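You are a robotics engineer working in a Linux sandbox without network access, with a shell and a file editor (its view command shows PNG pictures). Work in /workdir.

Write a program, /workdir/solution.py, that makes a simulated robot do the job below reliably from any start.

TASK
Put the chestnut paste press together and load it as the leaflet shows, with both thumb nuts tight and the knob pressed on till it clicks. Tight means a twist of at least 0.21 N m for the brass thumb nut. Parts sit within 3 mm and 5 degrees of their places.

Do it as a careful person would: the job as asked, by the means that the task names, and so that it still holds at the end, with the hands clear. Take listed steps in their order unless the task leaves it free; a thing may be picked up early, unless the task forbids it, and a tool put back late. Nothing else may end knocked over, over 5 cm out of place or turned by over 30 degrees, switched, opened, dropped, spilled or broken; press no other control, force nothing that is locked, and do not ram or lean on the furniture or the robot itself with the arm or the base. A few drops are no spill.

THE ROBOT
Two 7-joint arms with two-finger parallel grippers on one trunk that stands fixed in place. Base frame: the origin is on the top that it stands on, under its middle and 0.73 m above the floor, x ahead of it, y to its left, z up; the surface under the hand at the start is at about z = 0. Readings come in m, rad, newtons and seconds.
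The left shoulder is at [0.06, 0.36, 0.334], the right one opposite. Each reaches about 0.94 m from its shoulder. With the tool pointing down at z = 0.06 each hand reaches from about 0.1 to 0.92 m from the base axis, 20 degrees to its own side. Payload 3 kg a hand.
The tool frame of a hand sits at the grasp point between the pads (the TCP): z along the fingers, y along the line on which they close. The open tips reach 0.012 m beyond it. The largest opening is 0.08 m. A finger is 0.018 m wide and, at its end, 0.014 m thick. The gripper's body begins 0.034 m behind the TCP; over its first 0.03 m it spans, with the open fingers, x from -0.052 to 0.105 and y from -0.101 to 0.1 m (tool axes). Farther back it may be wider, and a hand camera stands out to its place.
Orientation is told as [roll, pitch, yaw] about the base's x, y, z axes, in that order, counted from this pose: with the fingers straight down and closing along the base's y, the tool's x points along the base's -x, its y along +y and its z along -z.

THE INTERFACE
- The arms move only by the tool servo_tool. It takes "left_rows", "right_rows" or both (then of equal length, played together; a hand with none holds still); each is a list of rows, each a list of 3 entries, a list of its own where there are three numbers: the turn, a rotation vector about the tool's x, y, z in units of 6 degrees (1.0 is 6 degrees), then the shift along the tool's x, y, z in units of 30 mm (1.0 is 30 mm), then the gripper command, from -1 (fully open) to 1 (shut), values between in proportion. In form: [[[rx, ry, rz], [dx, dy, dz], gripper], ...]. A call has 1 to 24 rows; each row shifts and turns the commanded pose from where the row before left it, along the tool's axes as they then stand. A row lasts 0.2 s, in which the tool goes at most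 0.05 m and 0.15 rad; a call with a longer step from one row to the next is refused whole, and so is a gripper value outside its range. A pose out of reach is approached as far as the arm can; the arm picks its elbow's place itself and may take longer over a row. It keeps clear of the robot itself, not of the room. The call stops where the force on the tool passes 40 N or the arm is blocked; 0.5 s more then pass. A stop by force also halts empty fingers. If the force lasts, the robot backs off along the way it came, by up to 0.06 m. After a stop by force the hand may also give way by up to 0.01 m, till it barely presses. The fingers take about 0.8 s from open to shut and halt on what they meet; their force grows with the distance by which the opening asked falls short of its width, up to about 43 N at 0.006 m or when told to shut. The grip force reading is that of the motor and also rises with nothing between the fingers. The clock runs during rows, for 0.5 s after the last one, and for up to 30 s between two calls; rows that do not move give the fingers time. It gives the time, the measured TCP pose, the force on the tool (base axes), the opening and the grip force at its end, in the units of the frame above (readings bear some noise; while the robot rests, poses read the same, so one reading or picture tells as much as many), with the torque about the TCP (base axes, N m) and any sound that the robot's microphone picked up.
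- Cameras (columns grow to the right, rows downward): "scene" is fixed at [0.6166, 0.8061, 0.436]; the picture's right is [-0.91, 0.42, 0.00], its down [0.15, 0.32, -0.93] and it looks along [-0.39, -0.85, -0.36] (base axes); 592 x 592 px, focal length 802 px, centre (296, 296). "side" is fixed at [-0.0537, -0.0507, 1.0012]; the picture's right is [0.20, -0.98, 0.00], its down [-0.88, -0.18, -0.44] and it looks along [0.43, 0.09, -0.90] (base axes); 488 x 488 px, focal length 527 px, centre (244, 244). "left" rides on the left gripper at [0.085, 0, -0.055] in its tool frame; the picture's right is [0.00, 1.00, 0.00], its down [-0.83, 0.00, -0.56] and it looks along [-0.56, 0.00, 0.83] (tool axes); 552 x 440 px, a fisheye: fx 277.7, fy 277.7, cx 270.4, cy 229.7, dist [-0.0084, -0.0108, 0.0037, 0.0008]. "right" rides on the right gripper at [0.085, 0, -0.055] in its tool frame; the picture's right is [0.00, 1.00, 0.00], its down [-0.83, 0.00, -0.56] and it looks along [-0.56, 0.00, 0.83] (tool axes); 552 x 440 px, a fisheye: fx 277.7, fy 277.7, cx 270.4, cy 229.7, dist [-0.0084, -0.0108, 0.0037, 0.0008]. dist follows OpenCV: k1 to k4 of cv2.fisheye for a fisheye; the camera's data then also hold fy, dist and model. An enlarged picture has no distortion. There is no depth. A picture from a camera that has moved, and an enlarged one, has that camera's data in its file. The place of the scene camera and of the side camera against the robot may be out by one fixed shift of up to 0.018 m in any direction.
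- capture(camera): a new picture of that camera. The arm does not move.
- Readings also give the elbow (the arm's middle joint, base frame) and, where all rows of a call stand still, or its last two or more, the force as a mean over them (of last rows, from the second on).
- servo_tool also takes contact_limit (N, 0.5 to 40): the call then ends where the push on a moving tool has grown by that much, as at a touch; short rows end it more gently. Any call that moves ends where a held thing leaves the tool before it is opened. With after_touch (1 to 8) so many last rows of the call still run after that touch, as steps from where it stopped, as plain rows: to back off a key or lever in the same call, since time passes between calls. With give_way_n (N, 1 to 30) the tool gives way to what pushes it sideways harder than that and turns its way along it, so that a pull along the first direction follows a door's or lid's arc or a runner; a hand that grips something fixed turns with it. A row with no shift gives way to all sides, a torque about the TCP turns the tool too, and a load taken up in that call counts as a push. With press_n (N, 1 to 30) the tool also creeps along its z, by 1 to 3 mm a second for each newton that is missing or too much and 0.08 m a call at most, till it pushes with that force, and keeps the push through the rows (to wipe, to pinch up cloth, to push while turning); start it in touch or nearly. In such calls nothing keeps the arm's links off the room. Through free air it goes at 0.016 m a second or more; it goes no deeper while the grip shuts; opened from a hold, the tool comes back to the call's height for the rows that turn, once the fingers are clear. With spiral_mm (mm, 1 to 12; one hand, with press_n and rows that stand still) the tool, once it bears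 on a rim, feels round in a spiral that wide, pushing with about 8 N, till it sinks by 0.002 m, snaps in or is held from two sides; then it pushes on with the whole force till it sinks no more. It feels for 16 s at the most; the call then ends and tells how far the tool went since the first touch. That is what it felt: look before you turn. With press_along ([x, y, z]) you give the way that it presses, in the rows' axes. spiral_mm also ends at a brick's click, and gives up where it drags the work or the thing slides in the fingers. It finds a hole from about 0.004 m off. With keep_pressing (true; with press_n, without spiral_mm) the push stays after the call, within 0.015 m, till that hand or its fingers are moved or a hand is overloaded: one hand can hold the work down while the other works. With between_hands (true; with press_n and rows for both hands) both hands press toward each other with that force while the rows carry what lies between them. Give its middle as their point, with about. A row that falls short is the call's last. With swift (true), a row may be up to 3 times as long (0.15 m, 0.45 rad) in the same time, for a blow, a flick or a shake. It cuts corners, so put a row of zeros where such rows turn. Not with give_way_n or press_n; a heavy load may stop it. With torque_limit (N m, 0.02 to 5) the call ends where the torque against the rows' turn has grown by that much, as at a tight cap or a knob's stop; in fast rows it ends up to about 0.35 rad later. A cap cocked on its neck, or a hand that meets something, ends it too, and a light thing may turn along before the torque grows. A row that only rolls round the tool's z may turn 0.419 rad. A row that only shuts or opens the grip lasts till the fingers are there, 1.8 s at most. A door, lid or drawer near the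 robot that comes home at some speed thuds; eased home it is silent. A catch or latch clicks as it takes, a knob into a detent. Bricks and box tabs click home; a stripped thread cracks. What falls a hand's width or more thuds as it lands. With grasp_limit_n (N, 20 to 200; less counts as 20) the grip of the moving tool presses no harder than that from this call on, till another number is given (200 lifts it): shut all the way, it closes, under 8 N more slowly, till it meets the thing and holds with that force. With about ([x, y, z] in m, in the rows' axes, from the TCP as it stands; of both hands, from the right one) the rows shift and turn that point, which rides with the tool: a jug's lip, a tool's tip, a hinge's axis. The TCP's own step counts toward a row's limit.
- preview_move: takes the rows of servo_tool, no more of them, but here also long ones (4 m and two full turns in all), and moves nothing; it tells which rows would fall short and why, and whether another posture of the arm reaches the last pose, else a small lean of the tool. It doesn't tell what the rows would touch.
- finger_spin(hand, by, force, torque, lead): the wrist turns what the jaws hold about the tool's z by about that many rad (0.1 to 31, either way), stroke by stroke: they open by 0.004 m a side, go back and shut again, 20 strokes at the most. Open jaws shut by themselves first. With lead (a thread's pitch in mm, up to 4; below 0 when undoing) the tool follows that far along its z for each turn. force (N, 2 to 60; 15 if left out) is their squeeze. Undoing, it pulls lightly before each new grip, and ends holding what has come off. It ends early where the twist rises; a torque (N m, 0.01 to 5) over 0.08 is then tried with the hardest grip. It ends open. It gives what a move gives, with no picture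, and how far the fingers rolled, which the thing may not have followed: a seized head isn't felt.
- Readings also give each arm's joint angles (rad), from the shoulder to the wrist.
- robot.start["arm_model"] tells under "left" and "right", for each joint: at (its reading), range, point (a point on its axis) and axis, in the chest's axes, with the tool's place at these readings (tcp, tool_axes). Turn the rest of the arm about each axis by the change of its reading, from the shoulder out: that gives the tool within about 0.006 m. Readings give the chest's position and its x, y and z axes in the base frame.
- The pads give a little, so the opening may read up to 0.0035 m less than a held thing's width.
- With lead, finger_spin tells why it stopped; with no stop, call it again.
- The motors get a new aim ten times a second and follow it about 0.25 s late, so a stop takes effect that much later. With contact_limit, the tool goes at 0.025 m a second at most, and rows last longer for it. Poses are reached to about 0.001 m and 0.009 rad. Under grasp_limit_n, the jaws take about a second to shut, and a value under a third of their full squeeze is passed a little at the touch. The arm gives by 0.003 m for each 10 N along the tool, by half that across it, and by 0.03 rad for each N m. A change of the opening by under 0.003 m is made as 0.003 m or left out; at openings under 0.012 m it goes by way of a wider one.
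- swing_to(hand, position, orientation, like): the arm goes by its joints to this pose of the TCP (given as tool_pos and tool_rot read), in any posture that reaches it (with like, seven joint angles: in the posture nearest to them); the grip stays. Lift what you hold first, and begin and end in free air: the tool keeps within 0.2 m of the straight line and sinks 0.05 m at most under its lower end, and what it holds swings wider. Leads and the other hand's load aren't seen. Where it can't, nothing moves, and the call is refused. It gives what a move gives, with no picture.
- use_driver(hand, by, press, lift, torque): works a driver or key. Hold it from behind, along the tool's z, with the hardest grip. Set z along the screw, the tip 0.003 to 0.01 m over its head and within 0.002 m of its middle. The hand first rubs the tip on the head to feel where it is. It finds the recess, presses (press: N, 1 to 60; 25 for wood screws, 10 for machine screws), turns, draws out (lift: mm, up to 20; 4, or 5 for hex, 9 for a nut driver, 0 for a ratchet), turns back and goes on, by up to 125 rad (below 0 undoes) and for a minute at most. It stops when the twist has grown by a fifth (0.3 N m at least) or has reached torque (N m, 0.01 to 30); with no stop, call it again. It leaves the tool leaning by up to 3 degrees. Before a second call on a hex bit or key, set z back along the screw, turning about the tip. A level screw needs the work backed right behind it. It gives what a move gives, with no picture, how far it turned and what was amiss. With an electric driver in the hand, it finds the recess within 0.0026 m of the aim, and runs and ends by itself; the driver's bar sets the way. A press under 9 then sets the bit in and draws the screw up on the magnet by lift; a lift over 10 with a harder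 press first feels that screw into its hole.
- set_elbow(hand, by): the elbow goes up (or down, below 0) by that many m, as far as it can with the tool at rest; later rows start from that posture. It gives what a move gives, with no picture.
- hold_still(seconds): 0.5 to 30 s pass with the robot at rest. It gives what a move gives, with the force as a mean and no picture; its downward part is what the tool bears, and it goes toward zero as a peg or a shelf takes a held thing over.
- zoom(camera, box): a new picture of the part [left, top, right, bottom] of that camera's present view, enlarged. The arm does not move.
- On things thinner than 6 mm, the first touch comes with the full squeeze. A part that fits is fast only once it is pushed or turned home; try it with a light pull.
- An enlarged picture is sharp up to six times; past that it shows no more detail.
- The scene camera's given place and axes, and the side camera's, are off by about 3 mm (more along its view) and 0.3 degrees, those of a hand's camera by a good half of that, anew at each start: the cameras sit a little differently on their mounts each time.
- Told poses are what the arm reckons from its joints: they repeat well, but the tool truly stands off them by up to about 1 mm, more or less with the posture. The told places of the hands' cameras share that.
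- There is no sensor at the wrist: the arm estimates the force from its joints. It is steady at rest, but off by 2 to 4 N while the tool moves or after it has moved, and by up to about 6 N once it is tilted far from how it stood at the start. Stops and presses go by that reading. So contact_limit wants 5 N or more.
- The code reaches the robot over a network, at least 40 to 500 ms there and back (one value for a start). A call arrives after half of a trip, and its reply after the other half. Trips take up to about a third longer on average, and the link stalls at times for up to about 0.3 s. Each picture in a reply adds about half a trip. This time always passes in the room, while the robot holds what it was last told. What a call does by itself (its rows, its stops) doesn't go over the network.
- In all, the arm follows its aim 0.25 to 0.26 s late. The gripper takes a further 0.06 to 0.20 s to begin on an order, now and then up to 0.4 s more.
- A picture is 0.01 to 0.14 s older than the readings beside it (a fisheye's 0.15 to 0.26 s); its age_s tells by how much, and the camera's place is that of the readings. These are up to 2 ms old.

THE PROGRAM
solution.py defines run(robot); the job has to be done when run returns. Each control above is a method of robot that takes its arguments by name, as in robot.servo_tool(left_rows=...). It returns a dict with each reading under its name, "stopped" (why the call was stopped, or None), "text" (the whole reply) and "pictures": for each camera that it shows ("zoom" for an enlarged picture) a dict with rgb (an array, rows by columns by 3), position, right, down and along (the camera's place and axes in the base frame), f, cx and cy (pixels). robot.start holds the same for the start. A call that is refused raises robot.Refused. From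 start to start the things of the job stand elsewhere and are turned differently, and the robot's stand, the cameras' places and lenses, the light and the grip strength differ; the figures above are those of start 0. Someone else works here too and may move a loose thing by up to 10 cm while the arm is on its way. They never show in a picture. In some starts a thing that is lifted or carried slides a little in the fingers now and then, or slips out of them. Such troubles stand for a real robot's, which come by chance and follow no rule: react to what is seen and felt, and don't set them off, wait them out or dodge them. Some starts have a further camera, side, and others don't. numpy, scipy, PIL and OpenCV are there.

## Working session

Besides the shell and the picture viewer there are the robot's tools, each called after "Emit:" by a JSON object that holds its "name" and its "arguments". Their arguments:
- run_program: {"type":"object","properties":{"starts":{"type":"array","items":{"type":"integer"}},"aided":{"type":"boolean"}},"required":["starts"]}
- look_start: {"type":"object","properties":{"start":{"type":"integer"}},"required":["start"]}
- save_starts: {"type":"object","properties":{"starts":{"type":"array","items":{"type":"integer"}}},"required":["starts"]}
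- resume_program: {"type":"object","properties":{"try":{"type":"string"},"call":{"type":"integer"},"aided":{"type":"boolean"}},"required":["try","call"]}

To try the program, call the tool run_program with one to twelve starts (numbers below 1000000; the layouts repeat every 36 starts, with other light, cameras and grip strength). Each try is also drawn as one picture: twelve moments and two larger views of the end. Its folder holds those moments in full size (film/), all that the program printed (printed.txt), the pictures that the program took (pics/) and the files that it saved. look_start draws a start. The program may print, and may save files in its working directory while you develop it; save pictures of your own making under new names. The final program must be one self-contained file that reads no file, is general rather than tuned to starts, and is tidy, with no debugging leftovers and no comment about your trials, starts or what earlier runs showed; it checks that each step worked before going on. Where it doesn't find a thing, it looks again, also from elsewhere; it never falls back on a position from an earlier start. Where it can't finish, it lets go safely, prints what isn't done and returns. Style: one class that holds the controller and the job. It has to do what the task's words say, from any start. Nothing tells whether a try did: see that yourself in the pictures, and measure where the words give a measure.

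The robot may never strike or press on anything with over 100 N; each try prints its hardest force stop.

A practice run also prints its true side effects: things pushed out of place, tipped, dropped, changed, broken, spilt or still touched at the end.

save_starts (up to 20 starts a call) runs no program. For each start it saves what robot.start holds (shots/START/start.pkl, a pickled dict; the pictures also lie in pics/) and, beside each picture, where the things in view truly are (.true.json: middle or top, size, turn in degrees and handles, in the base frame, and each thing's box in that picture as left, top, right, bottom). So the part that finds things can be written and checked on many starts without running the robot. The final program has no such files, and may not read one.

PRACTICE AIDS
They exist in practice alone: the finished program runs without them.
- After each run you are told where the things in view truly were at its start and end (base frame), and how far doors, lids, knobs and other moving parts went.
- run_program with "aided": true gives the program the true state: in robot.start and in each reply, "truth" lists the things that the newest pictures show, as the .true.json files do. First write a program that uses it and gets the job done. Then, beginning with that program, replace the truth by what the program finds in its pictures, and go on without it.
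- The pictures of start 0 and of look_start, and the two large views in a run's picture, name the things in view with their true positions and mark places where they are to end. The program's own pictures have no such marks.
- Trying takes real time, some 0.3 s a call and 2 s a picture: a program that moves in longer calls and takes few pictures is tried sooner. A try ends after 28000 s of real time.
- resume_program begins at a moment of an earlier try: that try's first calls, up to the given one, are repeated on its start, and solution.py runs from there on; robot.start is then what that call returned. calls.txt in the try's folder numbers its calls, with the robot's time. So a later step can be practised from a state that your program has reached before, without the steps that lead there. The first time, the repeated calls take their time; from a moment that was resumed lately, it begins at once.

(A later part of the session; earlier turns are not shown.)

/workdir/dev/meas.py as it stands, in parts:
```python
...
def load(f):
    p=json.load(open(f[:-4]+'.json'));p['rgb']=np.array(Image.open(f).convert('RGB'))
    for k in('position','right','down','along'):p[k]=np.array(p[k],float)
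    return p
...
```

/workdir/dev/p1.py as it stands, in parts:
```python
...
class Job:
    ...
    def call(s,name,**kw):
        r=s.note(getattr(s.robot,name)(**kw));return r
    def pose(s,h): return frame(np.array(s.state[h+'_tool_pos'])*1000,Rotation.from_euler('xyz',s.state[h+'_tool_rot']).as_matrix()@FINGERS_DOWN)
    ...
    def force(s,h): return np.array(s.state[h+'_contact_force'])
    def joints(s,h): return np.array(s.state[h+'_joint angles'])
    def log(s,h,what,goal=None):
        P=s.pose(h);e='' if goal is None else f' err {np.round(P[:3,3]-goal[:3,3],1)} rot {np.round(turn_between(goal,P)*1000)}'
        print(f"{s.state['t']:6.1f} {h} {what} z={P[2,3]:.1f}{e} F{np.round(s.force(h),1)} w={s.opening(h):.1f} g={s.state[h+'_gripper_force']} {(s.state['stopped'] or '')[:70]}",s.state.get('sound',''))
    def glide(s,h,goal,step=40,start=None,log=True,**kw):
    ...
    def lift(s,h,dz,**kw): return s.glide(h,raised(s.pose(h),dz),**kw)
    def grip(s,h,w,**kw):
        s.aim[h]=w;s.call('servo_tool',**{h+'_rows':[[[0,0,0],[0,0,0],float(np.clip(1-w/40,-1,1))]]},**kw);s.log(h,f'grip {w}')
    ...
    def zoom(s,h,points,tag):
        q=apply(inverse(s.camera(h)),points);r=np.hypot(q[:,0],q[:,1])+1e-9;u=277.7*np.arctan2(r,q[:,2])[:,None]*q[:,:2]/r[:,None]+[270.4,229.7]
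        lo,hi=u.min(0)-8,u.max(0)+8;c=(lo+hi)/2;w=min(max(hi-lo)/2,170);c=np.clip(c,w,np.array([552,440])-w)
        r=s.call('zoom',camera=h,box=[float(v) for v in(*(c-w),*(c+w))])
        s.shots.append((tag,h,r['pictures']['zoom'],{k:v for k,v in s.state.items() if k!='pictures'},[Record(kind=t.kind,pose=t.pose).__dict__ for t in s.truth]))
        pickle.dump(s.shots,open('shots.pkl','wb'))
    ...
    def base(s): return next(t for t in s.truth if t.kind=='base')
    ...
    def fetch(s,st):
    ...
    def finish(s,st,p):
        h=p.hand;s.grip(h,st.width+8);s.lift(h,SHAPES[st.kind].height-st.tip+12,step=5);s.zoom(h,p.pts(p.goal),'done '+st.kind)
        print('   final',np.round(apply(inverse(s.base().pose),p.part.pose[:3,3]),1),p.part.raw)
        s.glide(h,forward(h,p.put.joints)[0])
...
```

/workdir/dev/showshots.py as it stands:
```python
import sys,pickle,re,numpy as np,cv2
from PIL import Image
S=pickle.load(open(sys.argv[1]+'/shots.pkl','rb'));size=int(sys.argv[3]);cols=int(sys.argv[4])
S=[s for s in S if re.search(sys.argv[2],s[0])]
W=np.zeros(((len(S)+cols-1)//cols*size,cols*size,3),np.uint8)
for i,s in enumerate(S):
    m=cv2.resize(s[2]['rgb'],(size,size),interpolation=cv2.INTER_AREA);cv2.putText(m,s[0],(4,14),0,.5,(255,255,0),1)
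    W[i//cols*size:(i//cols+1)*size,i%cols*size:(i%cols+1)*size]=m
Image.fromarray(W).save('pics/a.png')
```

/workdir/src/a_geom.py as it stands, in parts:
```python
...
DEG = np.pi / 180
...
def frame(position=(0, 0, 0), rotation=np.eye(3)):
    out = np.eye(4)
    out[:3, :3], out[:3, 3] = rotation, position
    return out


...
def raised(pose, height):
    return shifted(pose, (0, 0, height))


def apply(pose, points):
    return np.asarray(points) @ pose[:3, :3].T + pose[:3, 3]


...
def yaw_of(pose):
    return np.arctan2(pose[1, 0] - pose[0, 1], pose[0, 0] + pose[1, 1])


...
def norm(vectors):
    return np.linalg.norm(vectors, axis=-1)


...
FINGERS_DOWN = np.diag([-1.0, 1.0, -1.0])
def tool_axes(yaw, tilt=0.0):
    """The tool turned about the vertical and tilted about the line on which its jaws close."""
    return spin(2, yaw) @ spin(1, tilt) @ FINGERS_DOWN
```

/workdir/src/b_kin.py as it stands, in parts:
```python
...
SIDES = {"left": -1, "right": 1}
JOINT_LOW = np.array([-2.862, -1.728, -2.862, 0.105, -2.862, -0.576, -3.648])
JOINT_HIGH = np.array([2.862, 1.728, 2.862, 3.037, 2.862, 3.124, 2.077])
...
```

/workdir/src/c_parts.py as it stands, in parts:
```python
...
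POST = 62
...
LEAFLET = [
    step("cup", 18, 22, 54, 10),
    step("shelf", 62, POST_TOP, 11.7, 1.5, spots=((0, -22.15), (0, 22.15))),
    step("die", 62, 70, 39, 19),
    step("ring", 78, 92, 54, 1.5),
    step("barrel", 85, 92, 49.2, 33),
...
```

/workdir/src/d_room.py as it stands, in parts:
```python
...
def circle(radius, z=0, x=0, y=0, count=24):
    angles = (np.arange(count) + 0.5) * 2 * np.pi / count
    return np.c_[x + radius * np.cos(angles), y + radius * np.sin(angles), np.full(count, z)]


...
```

```bash
cd /workdir; cut -c1-250 runs/013_start0/printed.txt | head -60; grep -h "" runs/013_start0/calls.txt | tail -14;  python3 - <<'E'
import pickle
S=pickle.load(open('runs/013_start0/shots.pkl','rb'))
for s in S:
    if s[0]=='spun nut': print(s[3]['stops so far'],s[3]['fingers rolled'],s[3]['strokes'],s[3]['left_wrist_torque'])
print(S[-3][3]['text'])
E
python3 dev/showshots.py runs/013_start0 '.' 330 5
```

```text
===== nut left tilt 0 clear 30 10 strain 0.0 0.2 yaw rel -310 plan s 0.7
 548.5 right swing dq 0.03 z=350.9 err [-0.2  0.1  0.2] rot [-5.  1. -2.] F[-1.2  0.1 -0.7] w=42.2 g=0.0  
 549.6 left grip 40 z=292.2 F[-2.4 -0.2 -0.6] w=38.7 g=0.0  
 552.9 left swing dq 0.02 z=287.7 err [ 0.2 -0.5 -0.3] rot [-0.  3.  0.] F[-2.2 -0.5 -0.6] w=38.7 g=0.1  
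 555.1 left glide z=52.2 err [-0.8  0.1  1.2] rot [ 0. -4.  2.] F[-1.5 -0.6  0.4] w=38.7 g=0.2  
 557.2 left glide z=25.5 err [ 0.1  0.7 -0.5] rot [ 0. -4.  2.] F[-0.4 -0.6  0.7] w=38.7 g=0.0  
 558.8 left glide z=19.6 err [ 0.  -0.6 -0.4] rot [ 0.  5. -7.] F[-1.5 -0.2 -0.1] w=38.7 g=0.0  
 560.4 left grip 0 z=19.9 F[-1.3 -0.3  0.2] w=26.9 g=43.1  
 562.2 left glide z=49.1 err [-0.3 -0.2 -0.8] rot [ 2. -0. -0.] F[-2.  -0.5  0.1] w=26.9 g=43.4  
   truth-held [1.  0.4 0.8] 1
 565.0 left glide z=287.9 err [-1.   0.2 -0.1] rot [-2.  5.  2.] F[-1.3 -2.1 -0.3] w=26.9 g=43.4  
 568.0 left swing dq 0.02 z=287.9 err [ 0.   0.2 -0.1] rot [-2. -2.  1.] F[-2.1  0.3  0.3] w=26.9 g=42.9  
 569.5 left glide z=222.9 err [ 0.2  0.3 -0. ] rot [ 2. -2. -0.] F[-2.4  0.2 -0.3] w=26.9 g=42.7  
 571.1 left glide z=212.6 err [0.2 0.2 0.7] rot [-3.  5. -0.] F[-2.  -1.  -0.3] w=26.9 g=43.0  
   truth-held [ 0.1 -0.3 -0.7] 1
 573.4 left glide z=205.2 err [-0.2 -0.6 -0.7] rot [ 2. -2.  2.] F[-1.3 -0.8 -0.9] w=26.9 g=42.9  
 574.7 left glide z=202.0 err [-0.1 -0.2  0.1] rot [ 2. -2. -0.] F[-1.2  0.  -0.1] w=26.9 g=42.6  
 575.8 left glide z=199.7 err [0.4 0.4 0.3] rot [ 2. -2. -0.] F[-1.4 -1.5  0.3] w=26.9 g=43.5  
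 578.3 left glide z=191.7 err [-0.4 -0.2  0. ] rot [-4.  7.  0.] F[-1.3  0.7 -0.5] w=26.9 g=42.5  
t: 578.3
left_tool_pos: [0.2281, -0.0337, 0.1917]
left_tool_rot: [0.002, 0.01, -2.96]
left_contact_force: [-1.3, 0.7, -0.5]
left_wrist_torque: [-0.05, -0.19, -0.22]
left_opening: 0.0269
left_gripper_force: 42.5
left_joint angles: [1.134, -0.12, 0.037, 2.623, -0.009, 0.634, -1.784]
left_elbow: [0.0759, 0.3191, 0.6581]
right_tool_pos: [-0.1364, -0.6955, 0.3509]
right_tool_rot: [0.005, 0.459, -2.096]
right_contact_force: [-1.2, 0.2, -1.0]
right_wrist_torque: [-0.07, -0.06, 0.03]
right_opening: 0.0422
right_gripper_force: 0.2
right_joint angles: [-2.128, -0.201, 0.024, 2.199, 0.005, 1.602, -0.009]
right_elbow: [0.052, -0.3761, 0.66]
left joints allow a turn about the tool's z of: [1.92, -3.84]
chest position: [-0.0001, -0.0001, 0.334]
chest axes: [[1.0, 0.0, 0.0], [0.0, 1.0, 0.0], [0.0, 0.0, 1.0]]
stops so far: 3, the hardest at 190 N
{'name': 'brass thumb nut', 'centre': [0.229, -0.034, 0.179], 'size': [0.028, 0.028, 0.014], 'yaw': 40.0, 'tilt': 1, 'foot_top_z': [0.171, 0.186]}
 595.8 left spin z=190.3 F[-1.7  0.9  0.2] w=42.1 g=0.1  
 [ 1.119 -0.115  0.051  2.621  0.     0.634 -2.705] ['stopped', 'text', 't', 'chest position', 'chest axes', 'stops so far', 'fingers rolled', 'strokes', 'truth', 'pictures']
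{'name': 'brass thumb nut', 'centre': [0.229, -0.034, 0.176], 'size': [0.028, 0.028, 0.014], 'yaw': -133.0, 'tilt': 0, 'foot_top_z': [0.169, 0.183]}
 646.2 left spin z=187.2 F[-2.2  0.4  0.5] w=42.2 g=0.0  
 [ 0.737 -0.115  0.442  2.616  0.054  0.639 -0.173] ['stopped', 'text', 't', 'chest position', 'chest axes', 'stops so far', 'fingers rolled', 'strokes', 'truth', 'pictures']
{'name': 'brass thumb nut', 'centre': [0.229, -0.034, 0.174], 'size': [0.028, 0.028, 0.014], 'yaw': 15.0, 'tilt': 0, 'foot_top_z': [0.167, 0.181]}
 712.9 left spin z=183.8 F[-2.5  0.1 -1.8] w=41.9 g=0.1  
 [ 0.866 -0.108  0.311  2.632  0.035  0.604 -3.306] ['stopped', 'text', 't', 'chest position', 'chest axes', 'stops so far', 'fingers rolled', 'strokes', 'truth', 'pictures']
{'name': 'brass thumb nut', 'centre': [0.229, -0.034, 0.17], 'size': [0.028, 0.028, 0.014], 'yaw': 21.0, 'tilt': 0, 'foot_top_z': [0.163, 0.177]}
 770.9 left spin z=181.9 F[-0.8 -1.7 -0.4] w=42.6 g=0.1 the twist at the wrist rose to the torque asked for 
 [ 0.679 -0.108  0.504  2.628  0.044  0.606 -0.817] ['stopped', 'text', 't', 'chest position', 'chest axes', 'stops so far', 'fingers rolled', 'strokes', 'truth', 'pictures']
{'name': 'brass thumb nut', 'centre': [0.229, -0.034, 0.169], 'size': [0.028, 0.028, 0.014], 'yaw': -66.0, 'tilt': 0, 'foot_top_z': [0.162, 0.176]}
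 808.7 left spin z=181.9 F[-2.4  1.4  0.4] w=41.6 g=0.0 the twist at the wrist rose to the torque asked for 
 [ 0.604 -0.113  0.579  2.627  0.079  0.606  0.161] ['stopped', 'text', 't', 'chest position', 'chest axes', 'stops so far', 'fingers rolled', 'strokes', 'truth', 'pictures']
{'name': 'brass thumb nut', 'centre': [0.229, -0.034, 0.169], 'size': [0.028, 0.028, 0.014], 'yaw': -67.0, 'tilt': 0, 'foot_top_z': [0.162, 0.176]}
 854.6 left spin z=182.1 F[-2.  -0.1 -0.8] w=41.4 g=0.0 the twist at the wrist rose to the torque asked for 
 [ 0.688 -0.106  0.49   2.623  0.063  0.616 -0.909] ['stopped', 'text', 't', 'chest position', 'chest axes', 'stops so far', 'fingers rolled', 'strokes', 'truth', 'pictures']
{'name': 'brass thumb nut', 'centre': [0.229, -0.034, 0.169], 'size': [0.028, 0.028, 0.014], 'yaw': -68.0, 'tilt': 0, 'foot_top_z': [0.162, 0.176]}
318 578.3 s servo_tool
319 578.8 s zoom
320 595.8 s finger_spin
321 596.2 s zoom
322 646.2 s finger_spin
323 646.6 s zoom
324 712.9 s finger_spin
325 713.4 s zoom
326 770.9 s finger_spin
327 771.4 s zoom
328 808.7 s finger_spin
329 809.1 s zoom
330 854.6 s finger_spin
331 855.0 s zoom
3, the hardest at 190 N 3.002 3 [-0.1, -0.3, -0.11]
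3, the hardest at 190 N 10.001 5 [-0.03, -0.37, -0.13]
3, the hardest at 190 N 18.85 7 [0.02, -0.4, -0.15]
3, the hardest at 190 N 7.679 6 [0.16, -0.09, -0.19]
3, the hardest at 190 N 3.072 5 [-0.09, -0.33, -0.27]
3, the hardest at 190 N 3.944 6 [-0.1, -0.34, -0.19]
t: 770.9
left_tool_pos: [0.2282, -0.0336, 0.1819]
left_tool_rot: [0.022, 0.017, -1.962]
left_contact_force: [-0.8, -1.7, -0.4]
left_mean force: [-0.9, -1.77, -0.44]
left_wrist_torque: [0.16, -0.09, -0.19]
left_opening: 0.0426
left_gripper_force: 0.1
left_joint angles: [0.679, -0.108, 0.504, 2.628, 0.044, 0.606, -0.817]
left_elbow: [0.0639, 0.3049, 0.6559]
right_tool_pos: [-0.1364, -0.6955, 0.3509]
right_tool_rot: [0.005, 0.459, -2.096]
right_contact_force: [-1.5, 0.4, -1.0]
right_mean force: [-1.37, 0.34, -0.94]
right_wrist_torque: [-0.09, -0.03, 0.01]
right_opening: 0.0422
right_gripper_force: 0.0
right_joint angles: [-2.124, -0.201, 0.019, 2.199, 0.005, 1.602, -0.007]
right_elbow: [0.052, -0.3761, 0.66]
chest position: [-0.0001, -0.0001, 0.334]
chest axes: [[1.0, 0.0, 0.0], [0.0, 1.0, 0.0], [0.0, 0.0, 1.0]]
stops so far: 3, the hardest at 190 N
fingers rolled: 7.679
strokes: 6
stopped: the twist at the wrist rose to the torque asked for
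```

View /workdir/pics/a.png

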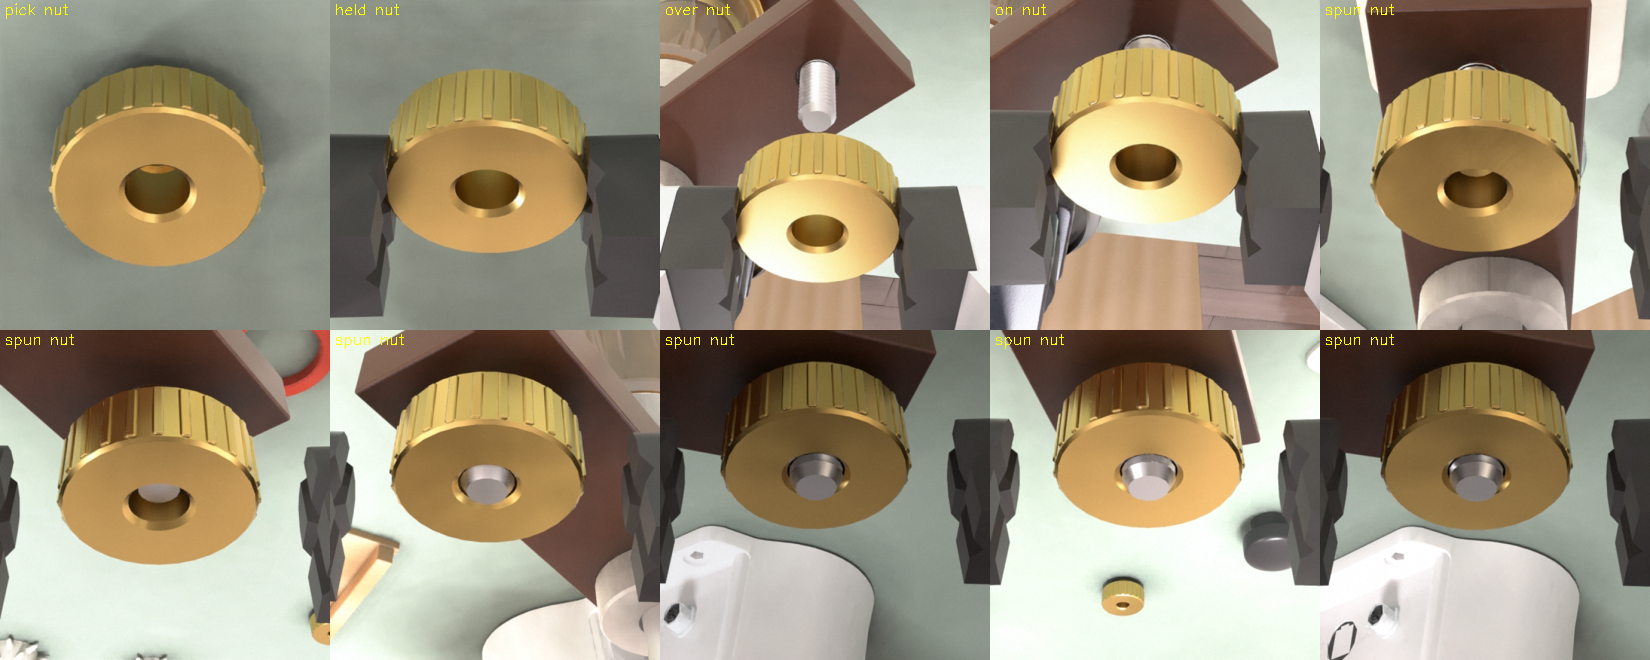

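```bash
cd /workdir; cat > dev/p2.py <<'E'
def run(robot):
    s=Job(robot);h='left';s.call('capture',camera='scene')
    B=s.base().pose;B[2,3]=0;goal=B@frame((-POST,0,162))
    pts=apply(goal,np.vstack([circle(18,0),circle(18,14)]))
    nut=min((t for t in s.truth if t.kind=='nut'),key=lambda t:norm(t.pose[:3,3]-goal[:3,3]))
    P=s.pose(h);T=frame((228.2,-33.6,182),tool_axes(yaw_of(P@frame(rotation=FINGERS_DOWN))));s.glide(h,T);s.glide(h,T)
    s.grip(h,0)
    def tq():
        r=s.call('hold_still',seconds=.5);s.zoom(h,pts,'tq')
        print('   yaw tool %.1f nut %s torque %s'%(yaw_of(s.pose(h)@frame(rotation=FINGERS_DOWN))/DEG,nut.raw['yaw'],r[h+'_wrist_torque']),r['text'].split('stops so far')[1].replace('\n',' '))
    tq()
    for d in[-1.5]*14+[2]*22:
        s.call('servo_tool',left_rows=[[[0,0,d/6/2],[0,0,0],1]]*2);tq()
E
cat src/a_geom.py src/b_kin.py src/c_parts.py src/d_room.py dev/p1.py dev/p2.py > solution.py; python3 -c "import solution"
```

```text
(no output)
```

Emit:
{"name": "resume_program", "arguments": {"try": "013_start0", "call": 327, "aided": true}}

```text
start 0: the program ran to its end; ended at 903 s after 114 calls; force stops 0; side effects: cp nut1 is still touched; picture: runs/014_start0/film.png
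truly, at the start (base frame, m): press base middle [0.181, 0.006, 0.089], turned 140.0 degrees; catch cup middle [0.152, -0.158, 0.01], turned -56.0 degrees; barrel shelf middle [0.269, 0.281, 0.019], turned -13.0 degrees; perforated die middle [0.302, 0.167, 0.015], turned 177.0 degrees; red seal ring middle [0.314, -0.142, 0.004], turned -94.0 degrees; clear barrel middle [0.398, 0.026, 0.025], turned 164.0 degrees; chestnut paste roll middle [0.417, 0.106, 0.018], turned 11.0 degrees; piston middle [0.206, -0.3, 0.043], turned 98.0 degrees; long sleeve middle [0.446, 0.323, 0.053], turned -121.0 degrees; long sleeve middle [0.418, 0.275, 0.053], turned -121.0 degrees; top bar middle [0.289, 0.365, 0.02], turned -13.0 degrees; guide bush middle [0.433, -0.175, 0.009], turned 98.0 degrees; brass thumb nut middle [0.38, -0.273, 0.007], turned 87.0 degrees; brass thumb nut middle [0.425, -0.343, 0.007], turned -160.0 degrees; round knob middle [0.461, -0.23, 0.013], turned -99.0 degrees; press leaflet middle [0.595, 0.109, 0.133], turned -88.0 degrees
truly, at the end (base frame, m): press base middle [0.181, 0.006, 0.089], turned 140.0 degrees; catch cup middle [0.181, 0.005, 0.028], turned -81.0 degrees; barrel shelf middle [0.181, 0.006, 0.066], turned -40.0 degrees; perforated die middle [0.181, 0.007, 0.077], turned -170.0 degrees; red seal ring middle [0.314, -0.142, 0.004], turned -96.0 degrees; clear barrel middle [0.181, 0.006, 0.103], turned 161.0 degrees; chestnut paste roll middle [0.181, 0.007, 0.109], turned 120.0 degrees; piston middle [0.181, 0.005, 0.169], turned -12.0 degrees; long sleeve middle [0.228, -0.033, 0.111], turned -60.0 degrees; long sleeve middle [0.134, 0.046, 0.111], turned -93.0 degrees; top bar middle [0.18, 0.006, 0.157], turned 140.0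 degrees; guide bush middle [0.18, 0.006, 0.161], turned 30.0 degrees; brass thumb nut middle [0.228, -0.034, 0.169], turned -76.0 degrees; brass thumb nut middle [0.425, -0.343, 0.007], turned -160.0 degrees; round knob middle [0.461, -0.23, 0.013], turned -99.0 degrees; paste board middle [0.406, -0.085, 0.002], turned -90.0 degrees
-0.3, -0.18] : 3, the hardest at 190 N
   yaw tool -101.8 nut -57.0 torque [0.15, -0.28, -0.29] : 3, the hardest at 190 N
   yaw tool -100.5 nut -55.0 torque [0.23, -0.29, -0.27] : 3, the hardest at 190 N
   yaw tool -99.0 nut -54.0 torque [0.16, -0.26, -0.18] : 3, the hardest at 190 N
   yaw tool -97.5 nut -53.0 torque [0.22, -0.24, -0.22] : 3, the hardest at 190 N
   yaw tool -95.9 nut -51.0 torque [0.07, -0.52, -0.17] : 3, the hardest at 190 N
   yaw tool -94.3 nut -49.0 torque [0.12, -0.32, -0.26] : 3, the hardest at 190 N
   yaw tool -92.7 nut -48.0 torque [0.06, -0.36, -0.2] : 3, the hardest at 190 N
   yaw tool -91.5 nut -47.0 torque [0.07, -0.19, -0.23] : 3, the hardest at 190 N
   yaw tool -93.1 nut -48.0 torque [-0.02, -0.27, -0.11] : 3, the hardest at 190 N
   yaw tool -94.9 nut -50.0 torque [0.02, -0.26, -0.11] : 3, the hardest at 190 N
   yaw tool -96.7 nut -52.0 torque [0.12, -0.32, -0.04] : 3, the hardest at 190 N
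   yaw tool -99.1 nut -54.0 torque [0.02, -0.49, -0.06] : 3, the hardest at 190 N
   yaw tool -101.0 nut -56.0 torque [-0.02, -0.35, -0.01] : 3, the hardest at 190 N
   yaw tool -102.7 nut -58.0 torque [0.08, -0.24, -0.08] : 3, the hardest at 190 N
   yaw tool -105.0 nut -60.0 torque [0.36, -0.17, -0.12] : 3, the hardest at 190 N
   yaw tool -106.6 nut -61.0 torque [0.44, -0.21, -0.09] : 3, the hardest at 190 N
   yaw tool -108.7 nut -63.0 torque [0.23, -0.18, 0.02] : 3, the hardest at 190 N
   yaw tool -110.5 nut -64.0 torque [0.26, 0.04, -0.06] : 3, the hardest at 190 N
   yaw tool -112.8 nut -66.0 torque [0.23, 0.0, -0.01] : 3, the hardest at 190 N
   yaw tool -114.5 nut -67.0 torque [0.19, 0.0, 0.03] : 3, the hardest at 190 N
   yaw tool -116.4 nut -69.0 torque [0.13, -0.31, 0.15] : 3, the hardest at 190 N
   yaw tool -118.7 nut -70.0 torque [0.26, -0.31, 0.1] : 3, the hardest at 190 N
   yaw tool -120.3 nut -72.0 torque [0.25, -0.46, 0.17] : 3, the hardest at 190 N
   yaw tool -122.6 nut -73.0 torque [0.04, -0.71, 0.14] : 3, the hardest at 190 N
   yaw tool -124.5 nut -73.0 torque [0.09, -0.25, 0.15] : 3, the hardest at 190 N
   yaw tool -126.6 nut -74.0 torque [0.12, -0.25, 0.13] : 3, the hardest at 190 N
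   yaw tool -128.5 nut -75.0 torque [-0.07, -0.26, 0.2] : 3, the hardest at 190 N
   yaw tool -130.4 nut -75.0 torque [-0.22, -0.36, 0.14] : 3, the hardest at 190 N
   yaw tool -132.5 nut -76.0 torque [0.16, -0.17, 0.2] : 3, the hardest at 190 N
   yaw tool -134.8 nut -76.0 torque [-0.1, -0.3, 0.2] : 3, the hardest at 190 N
```

```bash
cd /workdir; cut -c1-200 runs/014_start0/printed.txt | sed 's/: 3, the hardest at 190 N//'
```

```text
 773.4 left glide z=181.9 err [ 0.4  0.2 -0.1] rot [-4.  0. -0.] F[-1.5 -0.9 -1.1] w=42.6 g=0.0  
 774.5 left glide z=182.1 err [-0.3  0.5  0.1] rot [ 3. -0. -0.] F[-0.9 -1.  -0.8] w=42.6 g=0.0  
 776.4 left grip 0 z=182.0 F[ 2.5 -2.8 -0.2] w=26.2 g=43.3  
   yaw tool -112.3 nut -66.0 torque [0.07, -0.32, -0.11] 
   yaw tool -110.8 nut -65.0 torque [0.09, 0.04, -0.39] 
   yaw tool -109.3 nut -64.0 torque [0.2, -0.33, -0.36] 
   yaw tool -107.8 nut -62.0 torque [0.19, -0.27, -0.38] 
   yaw tool -106.4 nut -61.0 torque [0.16, -0.31, -0.3] 
   yaw tool -104.9 nut -60.0 torque [0.07, -0.58, -0.23] 
   yaw tool -103.2 nut -58.0 torque [0.06, -0.3, -0.18] 
   yaw tool -101.8 nut -57.0 torque [0.15, -0.28, -0.29] 
   yaw tool -100.5 nut -55.0 torque [0.23, -0.29, -0.27] 
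   yaw tool -99.0 nut -54.0 torque [0.16, -0.26, -0.18] 
   yaw tool -97.5 nut -53.0 torque [0.22, -0.24, -0.22] 
   yaw tool -95.9 nut -51.0 torque [0.07, -0.52, -0.17] 
   yaw tool -94.3 nut -49.0 torque [0.12, -0.32, -0.26] 
   yaw tool -92.7 nut -48.0 torque [0.06, -0.36, -0.2] 
   yaw tool -91.5 nut -47.0 torque [0.07, -0.19, -0.23] 
   yaw tool -93.1 nut -48.0 torque [-0.02, -0.27, -0.11] 
   yaw tool -94.9 nut -50.0 torque [0.02, -0.26, -0.11] 
   yaw tool -96.7 nut -52.0 torque [0.12, -0.32, -0.04] 
   yaw tool -99.1 nut -54.0 torque [0.02, -0.49, -0.06] 
   yaw tool -101.0 nut -56.0 torque [-0.02, -0.35, -0.01] 
   yaw tool -102.7 nut -58.0 torque [0.08, -0.24, -0.08] 
   yaw tool -105.0 nut -60.0 torque [0.36, -0.17, -0.12] 
   yaw tool -106.6 nut -61.0 torque [0.44, -0.21, -0.09] 
   yaw tool -108.7 nut -63.0 torque [0.23, -0.18, 0.02] 
   yaw tool -110.5 nut -64.0 torque [0.26, 0.04, -0.06] 
   yaw tool -112.8 nut -66.0 torque [0.23, 0.0, -0.01] 
   yaw tool -114.5 nut -67.0 torque [0.19, 0.0, 0.03] 
   yaw tool -116.4 nut -69.0 torque [0.13, -0.31, 0.15] 
   yaw tool -118.7 nut -70.0 torque [0.26, -0.31, 0.1] 
   yaw tool -120.3 nut -72.0 torque [0.25, -0.46, 0.17] 
   yaw tool -122.6 nut -73.0 torque [0.04, -0.71, 0.14] 
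   yaw tool -124.5 nut -73.0 torque [0.09, -0.25, 0.15] 
   yaw tool -126.6 nut -74.0 torque [0.12, -0.25, 0.13] 
   yaw tool -128.5 nut -75.0 torque [-0.07, -0.26, 0.2] 
   yaw tool -130.4 nut -75.0 torque [-0.22, -0.36, 0.14] 
   yaw tool -132.5 nut -76.0 torque [0.16, -0.17, 0.2] 
   yaw tool -134.8 nut -76.0 torque [-0.1, -0.3, 0.2] 
```

```bash
cd /workdir; cat > dev/p2.py <<'E'
def run(robot):
    s=Job(robot);h='left';s.call('capture',camera='scene')
    B=s.base().pose;B[2,3]=0;goal=B@frame((-POST,0,162));s.aim[h]=0
    pts=apply(goal,np.vstack([circle(18,0),circle(18,14)]))
    nut=min((t for t in s.truth if t.kind=='nut'),key=lambda t:norm(t.pose[:3,3]-goal[:3,3]))
    def tq():
        t0=s.state[h+'_wrist_torque'][2]
        r=s.call('hold_still',seconds=1);s.zoom(h,pts,'tq')
        print('   yaw tool %.1f nut %s torque %s %s'%(yaw_of(s.pose(h)@frame(rotation=FINGERS_DOWN))/DEG,nut.raw['yaw'],t0,r[h+'_wrist_torque'][2]),r[h+'_opening'],[k for k in r if 'sound' in k or 'heard' in k])
    tq()
    for d in[4]*12+[20]*3+[-2]*22:
        s.call('servo_tool',left_rows=[[[0,0,d/6/4],[0,0,0],1]]*4);tq()
E
cat src/a_geom.py src/b_kin.py src/c_parts.py src/d_room.py dev/p1.py dev/p2.py > solution.py; python3 -c "import solution"; tail -1 runs/014_start0/calls.txt
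```

```text
441 902.2 s zoom
```

Emit:
{"name": "resume_program", "arguments": {"try": "014_start0", "call": 440, "aided": true}}

```text
start 0: the program ran to its end; ended at 1066 s after 114 calls; force stops 0; side effects: cp nut1 is still touched; picture: runs/015_start0/film.png
truly, at the start (base frame, m): press base middle [0.181, 0.006, 0.089], turned 140.0 degrees; catch cup middle [0.152, -0.158, 0.01], turned -56.0 degrees; barrel shelf middle [0.269, 0.281, 0.019], turned -13.0 degrees; perforated die middle [0.302, 0.167, 0.015], turned 177.0 degrees; red seal ring middle [0.314, -0.142, 0.004], turned -94.0 degrees; clear barrel middle [0.398, 0.026, 0.025], turned 164.0 degrees; chestnut paste roll middle [0.417, 0.106, 0.018], turned 11.0 degrees; piston middle [0.206, -0.3, 0.043], turned 98.0 degrees; long sleeve middle [0.446, 0.323, 0.053], turned -121.0 degrees; long sleeve middle [0.418, 0.275, 0.053], turned -121.0 degrees; top bar middle [0.289, 0.365, 0.02], turned -13.0 degrees; guide bush middle [0.433, -0.175, 0.009], turned 98.0 degrees; brass thumb nut middle [0.38, -0.273, 0.007], turned 87.0 degrees; brass thumb nut middle [0.425, -0.343, 0.007], turned -160.0 degrees; round knob middle [0.461, -0.23, 0.013], turned -99.0 degrees; press leaflet middle [0.595, 0.109, 0.133], turned -88.0 degrees
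truly, at the end (base frame, m): press base middle [0.181, 0.006, 0.089], turned 140.0 degrees; catch cup middle [0.181, 0.005, 0.028], turned -81.0 degrees; barrel shelf middle [0.181, 0.006, 0.066], turned -40.0 degrees; perforated die middle [0.181, 0.007, 0.077], turned -170.0 degrees; red seal ring middle [0.314, -0.142, 0.004], turned -96.0 degrees; clear barrel middle [0.181, 0.006, 0.103], turned 161.0 degrees; chestnut paste roll middle [0.181, 0.007, 0.109], turned 120.0 degrees; piston middle [0.18, 0.005, 0.169], turned -12.0 degrees; long sleeve middle [0.228, -0.033, 0.111], turned -59.0 degrees; long sleeve middle [0.133, 0.046, 0.111], turned -93.0 degrees; top bar middle [0.18, 0.006, 0.157], turned 140.0 degrees; guide bush middle [0.18, 0.005, 0.161], turned 30.0 degrees; brass thumb nut middle [0.228, -0.034, 0.169], turned -38.0 degrees; brass thumb nut middle [0.425, -0.343, 0.007], turned -160.0 degrees; round knob middle [0.461, -0.23, 0.013], turned -99.0 degrees; paste board middle [0.406, -0.085, 0.002], turned -90.0 degrees
   yaw tool -134.9 nut -76.0 torque 0.2 0.12 0.0269 []
   yaw tool -138.5 nut -76.0 torque 0.23 0.21 0.0269 []
   yaw tool -142.8 nut -77.0 torque 0.07 0.01 0.0266 []
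   yaw tool -147.3 nut -77.0 torque -0.06 -0.2 0.0262 []
   yaw tool -150.8 nut -77.0 torque 0.09 -0.04 0.0261 []
   yaw tool -154.7 nut -77.0 torque 0.22 0.06 0.0262 []
   yaw tool -158.6 nut -78.0 torque 0.27 0.01 0.0262 []
   yaw tool -162.6 nut -79.0 torque 0.21 -0.02 0.0266 []
   yaw tool -166.8 nut -79.0 torque 0.18 -0.12 0.0269 []
   yaw tool -170.8 nut -80.0 torque 0.07 -0.07 0.0269 []
   yaw tool -175.1 nut -80.0 torque 0.07 -0.17 0.0267 []
   yaw tool -179.2 nut -80.0 torque -0.03 -0.19 0.0264 []
   yaw tool 176.9 nut -80.0 torque 0.0 -0.27 0.0262 []
   yaw tool 156.9 nut -80.0 torque 0.18 -0.03 0.0267 []
   yaw tool 137.2 nut -81.0 torque 0.4 0.07 0.0266 []
   yaw tool 116.9 nut -81.0 torque 0.09 -0.07 0.0262 []
   yaw tool 118.5 nut -80.0 torque -0.51 -0.3 0.0262 []
   yaw tool 120.5 nut -78.0 torque -0.64 -0.14 0.0262 []
   yaw tool 122.5 nut -77.0 torque -0.64 -0.37 0.0262 []
   yaw tool 124.4 nut -75.0 torque -0.58 -0.28 0.0262 []
   yaw tool 126.4 nut -73.0 torque -0.53 -0.29 0.0262 []
   yaw tool 128.5 nut -71.0 torque -0.46 -0.33 0.0262 []
   yaw tool 130.5 nut -69.0 torque -0.53 -0.14 0.0262 []
   yaw tool 132.4 nut -67.0 torque -0.43 -0.31 0.0262 []
   yaw tool 134.6 nut -65.0 torque -0.24 -0.07 0.0262 []
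   yaw tool 136.5 nut -63.0 torque -0.14 -0.17 0.0262 []
   yaw tool 138.6 nut -61.0 torque -0.25 -0.12 0.0262 []
   yaw tool 140.6 nut -59.0 torque -0.19 -0.06 0.0262 []
   yaw tool 142.5 nut -57.0 torque -0.26 -0.13 0.0262 []
   yaw tool 144.5 nut -55.0 torque -0.21 -0.06 0.0262 []
   yaw tool 146.7 nut -52.0 torque -0.14 -0.06 0.0262 []
   yaw tool 148.5 nut -50.0 torque -0.11 -0.08 0.0262 []
   yaw tool 150.5 nut -48.0 torque -0.14 -0.07 0.0262 []
   yaw tool 152.6 nut -46.0 torque -0.21 -0.15 0.0262 []
   yaw tool 154.8 nut -44.0 torque -0.21 -0.2 0.0262 []
   yaw tool 156.8 nut -42.0 torque -0.21 -0.18 0.0262 []
   yaw tool 158.5 nut -40.0 torque -0.15 -0.15 0.0262 []
   yaw tool 160.7 nut -38.0 torque -0.16 -0.15 0.0262 []
```

```bash
cd /workdir; cut -c1-200 runs/015_start0/printed.txt | head -14
```

```text
   yaw tool -134.9 nut -76.0 torque 0.2 0.12 0.0269 []
   yaw tool -138.5 nut -76.0 torque 0.23 0.21 0.0269 []
   yaw tool -142.8 nut -77.0 torque 0.07 0.01 0.0266 []
   yaw tool -147.3 nut -77.0 torque -0.06 -0.2 0.0262 []
   yaw tool -150.8 nut -77.0 torque 0.09 -0.04 0.0261 []
   yaw tool -154.7 nut -77.0 torque 0.22 0.06 0.0262 []
   yaw tool -158.6 nut -78.0 torque 0.27 0.01 0.0262 []
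   yaw tool -162.6 nut -79.0 torque 0.21 -0.02 0.0266 []
   yaw tool -166.8 nut -79.0 torque 0.18 -0.12 0.0269 []
   yaw tool -170.8 nut -80.0 torque 0.07 -0.07 0.0269 []
   yaw tool -175.1 nut -80.0 torque 0.07 -0.17 0.0267 []
   yaw tool -179.2 nut -80.0 torque -0.03 -0.19 0.0264 []
   yaw tool 176.9 nut -80.0 torque 0.0 -0.27 0.0262 []
   yaw tool 156.9 nut -80.0 torque 0.18 -0.03 0.0267 []
```

```bash
cd /workdir
cat > dev/p2.py <<'E'
def run(robot):
    s=Job(robot);h='left';s.lift(h,100)
    st=LEAFLET[12];p=s.fetch(st);h=p.hand
    s.lift(h,-12,step=1,contact_limit=5)
    s.zoom(h,p.pts(raised(p.goal,8)),'on nut');print(p.part.raw)
    P=s.pose(h);z=P[2,3];xy=(p.goal@p.grasp)[:2,3];y0=yaw_of(P@frame(rotation=FINGERS_DOWN));q7=s.joints(h)[6]*SIDES[h]
    lo,hi=sorted(np.array([JOINT_LOW[6],JOINT_HIGH[6]])*SIDES[h]);print(q7,lo,hi)
    floor=p.goal[2,3]+p.grasp[2,3]
    def roll(a,dz,g,**kw):
        n=int(np.ceil(abs(a)/.35));r=s.call('servo_tool',**{h+'_rows':[[[0,0,a/n/(6*DEG)],[0,0,dz/n/30],g]]*n},**kw);s.log(h,f'roll {a:.2f} q7 {s.joints(h)[6]:.2f} xy {np.round(s.pose(h)[:2,3]-xy,1)} lean {np.round(s.pose(h)[2,:2],3)} tq {r[h+"_wrist_torque"]}');return r['stopped']
    total=0
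    for i in range(14):
        q=s.joints(h)[6]*SIDES[h];a=min(hi-.5-q,4.2)
        stop=roll(a,min(a/2/np.pi*1.5,s.pose(h)[2,3]-floor),1,torque_limit=.42);d=s.joints(h)[6]*SIDES[h]-q;total+=d;z=max(floor,z-d/2/np.pi*1.5)
        s.grip(h,38);s.zoom(h,p.pts(raised(p.goal,8)),'nut');print('  total',round(total,1),p.part.raw['foot_top_z'],p.part.raw['yaw'])
        if stop and z<floor+1:break
        roll(hi-4.7-s.joints(h)[6]*SIDES[h],0,1-38/40)
        s.glide(h,frame((*xy,z),tool_axes(yaw_of(s.pose(h)@frame(rotation=FINGERS_DOWN)))));s.grip(h,0)
    s.lift(h,110)
    st=LEAFLET[13];p=s.fetch(st);h=p.hand
    s.lift(h,-12,step=1,contact_limit=5);s.zoom(h,p.pts(raised(p.goal,0)),'on knob');print(p.part.raw)
    for i in range(10):
        s.lift(h,-1.5,step=.75);print([l for l in s.state['text'].split('\n') if l.split(':')[0] not in s.state or 'sound' in l or 'hear' in l],[k for k in s.state if 'left' not in k and 'right' not in k])
        s.zoom(h,np.vstack([p.pts(p.goal),p.pts(raised(p.goal,-90))]),'knob');print([(t.kind,t.raw['foot_top_z']) for t in s.truth if t.kind in('knob','piston','paste')])
        if s.force(h)[2]>30 or 'click' in s.state['text']:break
    s.lift(h,4,step=1);s.finish(st,p)
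E
cat src/a_geom.py src/b_kin.py src/c_parts.py src/d_room.py dev/p1.py dev/p2.py > solution.py; python3 -c "import solution"
```

```text
(no output)
```

Emit:
{"name": "resume_program", "arguments": {"try": "013_start0", "call": 327, "aided": true}}

```text
start 0: the program ran to its end; ended at 1005 s after 131 calls; force stops 0; side effects: none; picture: runs/016_start0/film.png
truly, at the start (base frame, m): press base middle [0.181, 0.006, 0.089], turned 140.0 degrees; catch cup middle [0.152, -0.158, 0.01], turned -56.0 degrees; barrel shelf middle [0.269, 0.281, 0.019], turned -13.0 degrees; perforated die middle [0.302, 0.167, 0.015], turned 177.0 degrees; red seal ring middle [0.314, -0.142, 0.004], turned -94.0 degrees; clear barrel middle [0.398, 0.026, 0.025], turned 164.0 degrees; chestnut paste roll middle [0.417, 0.106, 0.018], turned 11.0 degrees; piston middle [0.206, -0.3, 0.043], turned 98.0 degrees; long sleeve middle [0.446, 0.323, 0.053], turned -121.0 degrees; long sleeve middle [0.418, 0.275, 0.053], turned -121.0 degrees; top bar middle [0.289, 0.365, 0.02], turned -13.0 degrees; guide bush middle [0.433, -0.175, 0.009], turned 98.0 degrees; brass thumb nut middle [0.38, -0.273, 0.007], turned 87.0 degrees; brass thumb nut middle [0.425, -0.343, 0.007], turned -160.0 degrees; round knob middle [0.461, -0.23, 0.013], turned -99.0 degrees; press leaflet middle [0.595, 0.109, 0.133], turned -88.0 degrees
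truly, at the end (base frame, m): press base middle [0.181, 0.006, 0.089], turned 140.0 degrees; catch cup middle [0.181, 0.006, 0.028], turned -81.0 degrees; barrel shelf middle [0.181, 0.006, 0.066], turned -40.0 degrees; perforated die middle [0.181, 0.007, 0.077], turned -170.0 degrees; red seal ring middle [0.314, -0.142, 0.004], turned -96.0 degrees; clear barrel middle [0.181, 0.006, 0.103], turned 161.0 degrees; chestnut paste roll middle [0.181, 0.007, 0.108], turned 120.0 degrees; piston middle [0.181, 0.005, 0.166], turned -12.0 degrees; long sleeve middle [0.229, -0.033, 0.111], turned -59.0 degrees; long sleeve middle [0.134, 0.046, 0.111], turned -93.0 degrees; top bar middle [0.18, 0.006, 0.157], turned 140.0 degrees; guide bush middle [0.181, 0.005, 0.161], turned 35.0 degrees; brass thumb nut middle [0.229, -0.034, 0.169], turned -66.0 degrees; brass thumb nut middle [0.133, 0.046, 0.169], turned -111.0 degrees; round knob middle [0.181, 0.005, 0.213], turned -140.0 degrees; paste board middle [0.406, -0.085, 0.002], turned -90.0 degrees
0.199, 0.224])]
 983.4 left glide z=219.7 err [-0.4  0.   0.3] rot [-1.  2. -0.] F[-1.6  0.   7.7] w=36.0 g=43.1  
[] ['stopped', 'text', 't', 'chest position', 'chest axes', 'stops so far', 'truth', 'pictures']
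[('paste', [0.088, 0.124]), ('piston', [0.12, 0.206]), ('knob', [0.198, 0.223])]
 985.5 left glide z=219.0 err [ 0.5 -0.3  0.8] rot [-0. -2.  0.] F[-2.4  0.2  9.9] w=36.0 g=42.7  
[] ['stopped', 'text', 't', 'chest position', 'chest axes', 'stops so far', 'truth', 'pictures']
[('paste', [0.088, 0.123]), ('piston', [0.12, 0.205]), ('knob', [0.197, 0.222])]
 987.6 left glide z=218.8 err [-0.5 -0.4  1.3] rot [ 0.  2. -0.] F[-1.2  0.1 11.5] w=36.0 g=42.2  
[] ['stopped', 'text', 't', 'chest position', 'chest axes', 'stops so far', 'truth', 'pictures']
[('paste', [0.088, 0.123]), ('piston', [0.12, 0.205]), ('knob', [0.197, 0.222])]
 989.5 left glide z=218.0 err [0.5 0.  0.7] rot [-2. -2.  1.] F[-1.9 -1.1 12.9] w=36.0 g=43.1  
[] ['stopped', 'text', 't', 'chest position', 'chest axes', 'stops so far', 'truth', 'pictures']
[('paste', [0.088, 0.123]), ('piston', [0.119, 0.204]), ('knob', [0.196, 0.221])]
 991.5 left glide z=217.1 err [-0.2  0.1  0.6] rot [0. 0. 0.] F[-1.2 -0.4 13.4] w=36.0 g=43.2  
[] ['stopped', 'text', 't', 'chest position', 'chest axes', 'stops so far', 'truth', 'pictures']
[('paste', [0.087, 0.122]), ('piston', [0.118, 0.203]), ('knob', [0.195, 0.22])]
 993.6 left glide z=216.3 err [ 0.  -0.4  0.7] rot [-2. -0.  0.] F[-0.5 -0.2 14.2] w=36.0 g=43.0  
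[] ['stopped', 'text', 't', 'chest position', 'chest axes', 'stops so far', 'truth', 'pictures']
[('paste', [0.087, 0.122]), ('piston', [0.117, 0.202]), ('knob', [0.194, 0.219])]
 995.6 left glide z=219.2 err [ 0.  -0.7  4.4] rot [ 5.  2. -0.] F[-2.7  2.1 27.6] w=36.0 g=42.9  
['heard: snap'] ['stopped', 'text', 't', 'chest position', 'chest axes', 'heard', 'stops so far', 'truth', 'pictures']
[('paste', [0.089, 0.125]), ('piston', [0.122, 0.208]), ('knob', [0.199, 0.224])]
 998.0 left glide z=221.4 err [ 0.1  0.2 -1.8] rot [-1. -3. -1.] F[-3.   1.  21.5] w=36.0 g=42.9  
1000.5 left grip 46 z=221.7 F[-0.5 -2.  -0.4] w=46.1 g=0.1  
1002.6 left glide z=239.6 err [-0.4  1.  -9.1] rot [-0. -2.  0.] F[-2.6 -1.1 -0.7] w=46.1 g=0.1  
   final [ -0.6   0.8 200.2] {'name': 'round knob', 'centre': [0.181, 0.005, 0.213], 'size': [0.038, 0.038, 0.025], 'yaw': -140.0, 'tilt': 0, 'foot_top_z': [0.2, 0.225]}
1004.6 left glide z=290.0 err [-0.2  0.3  0. ] rot [-2.  5. -3.] F[-1.1 -0.4 -0.7] w=46.1 g=0.1
```

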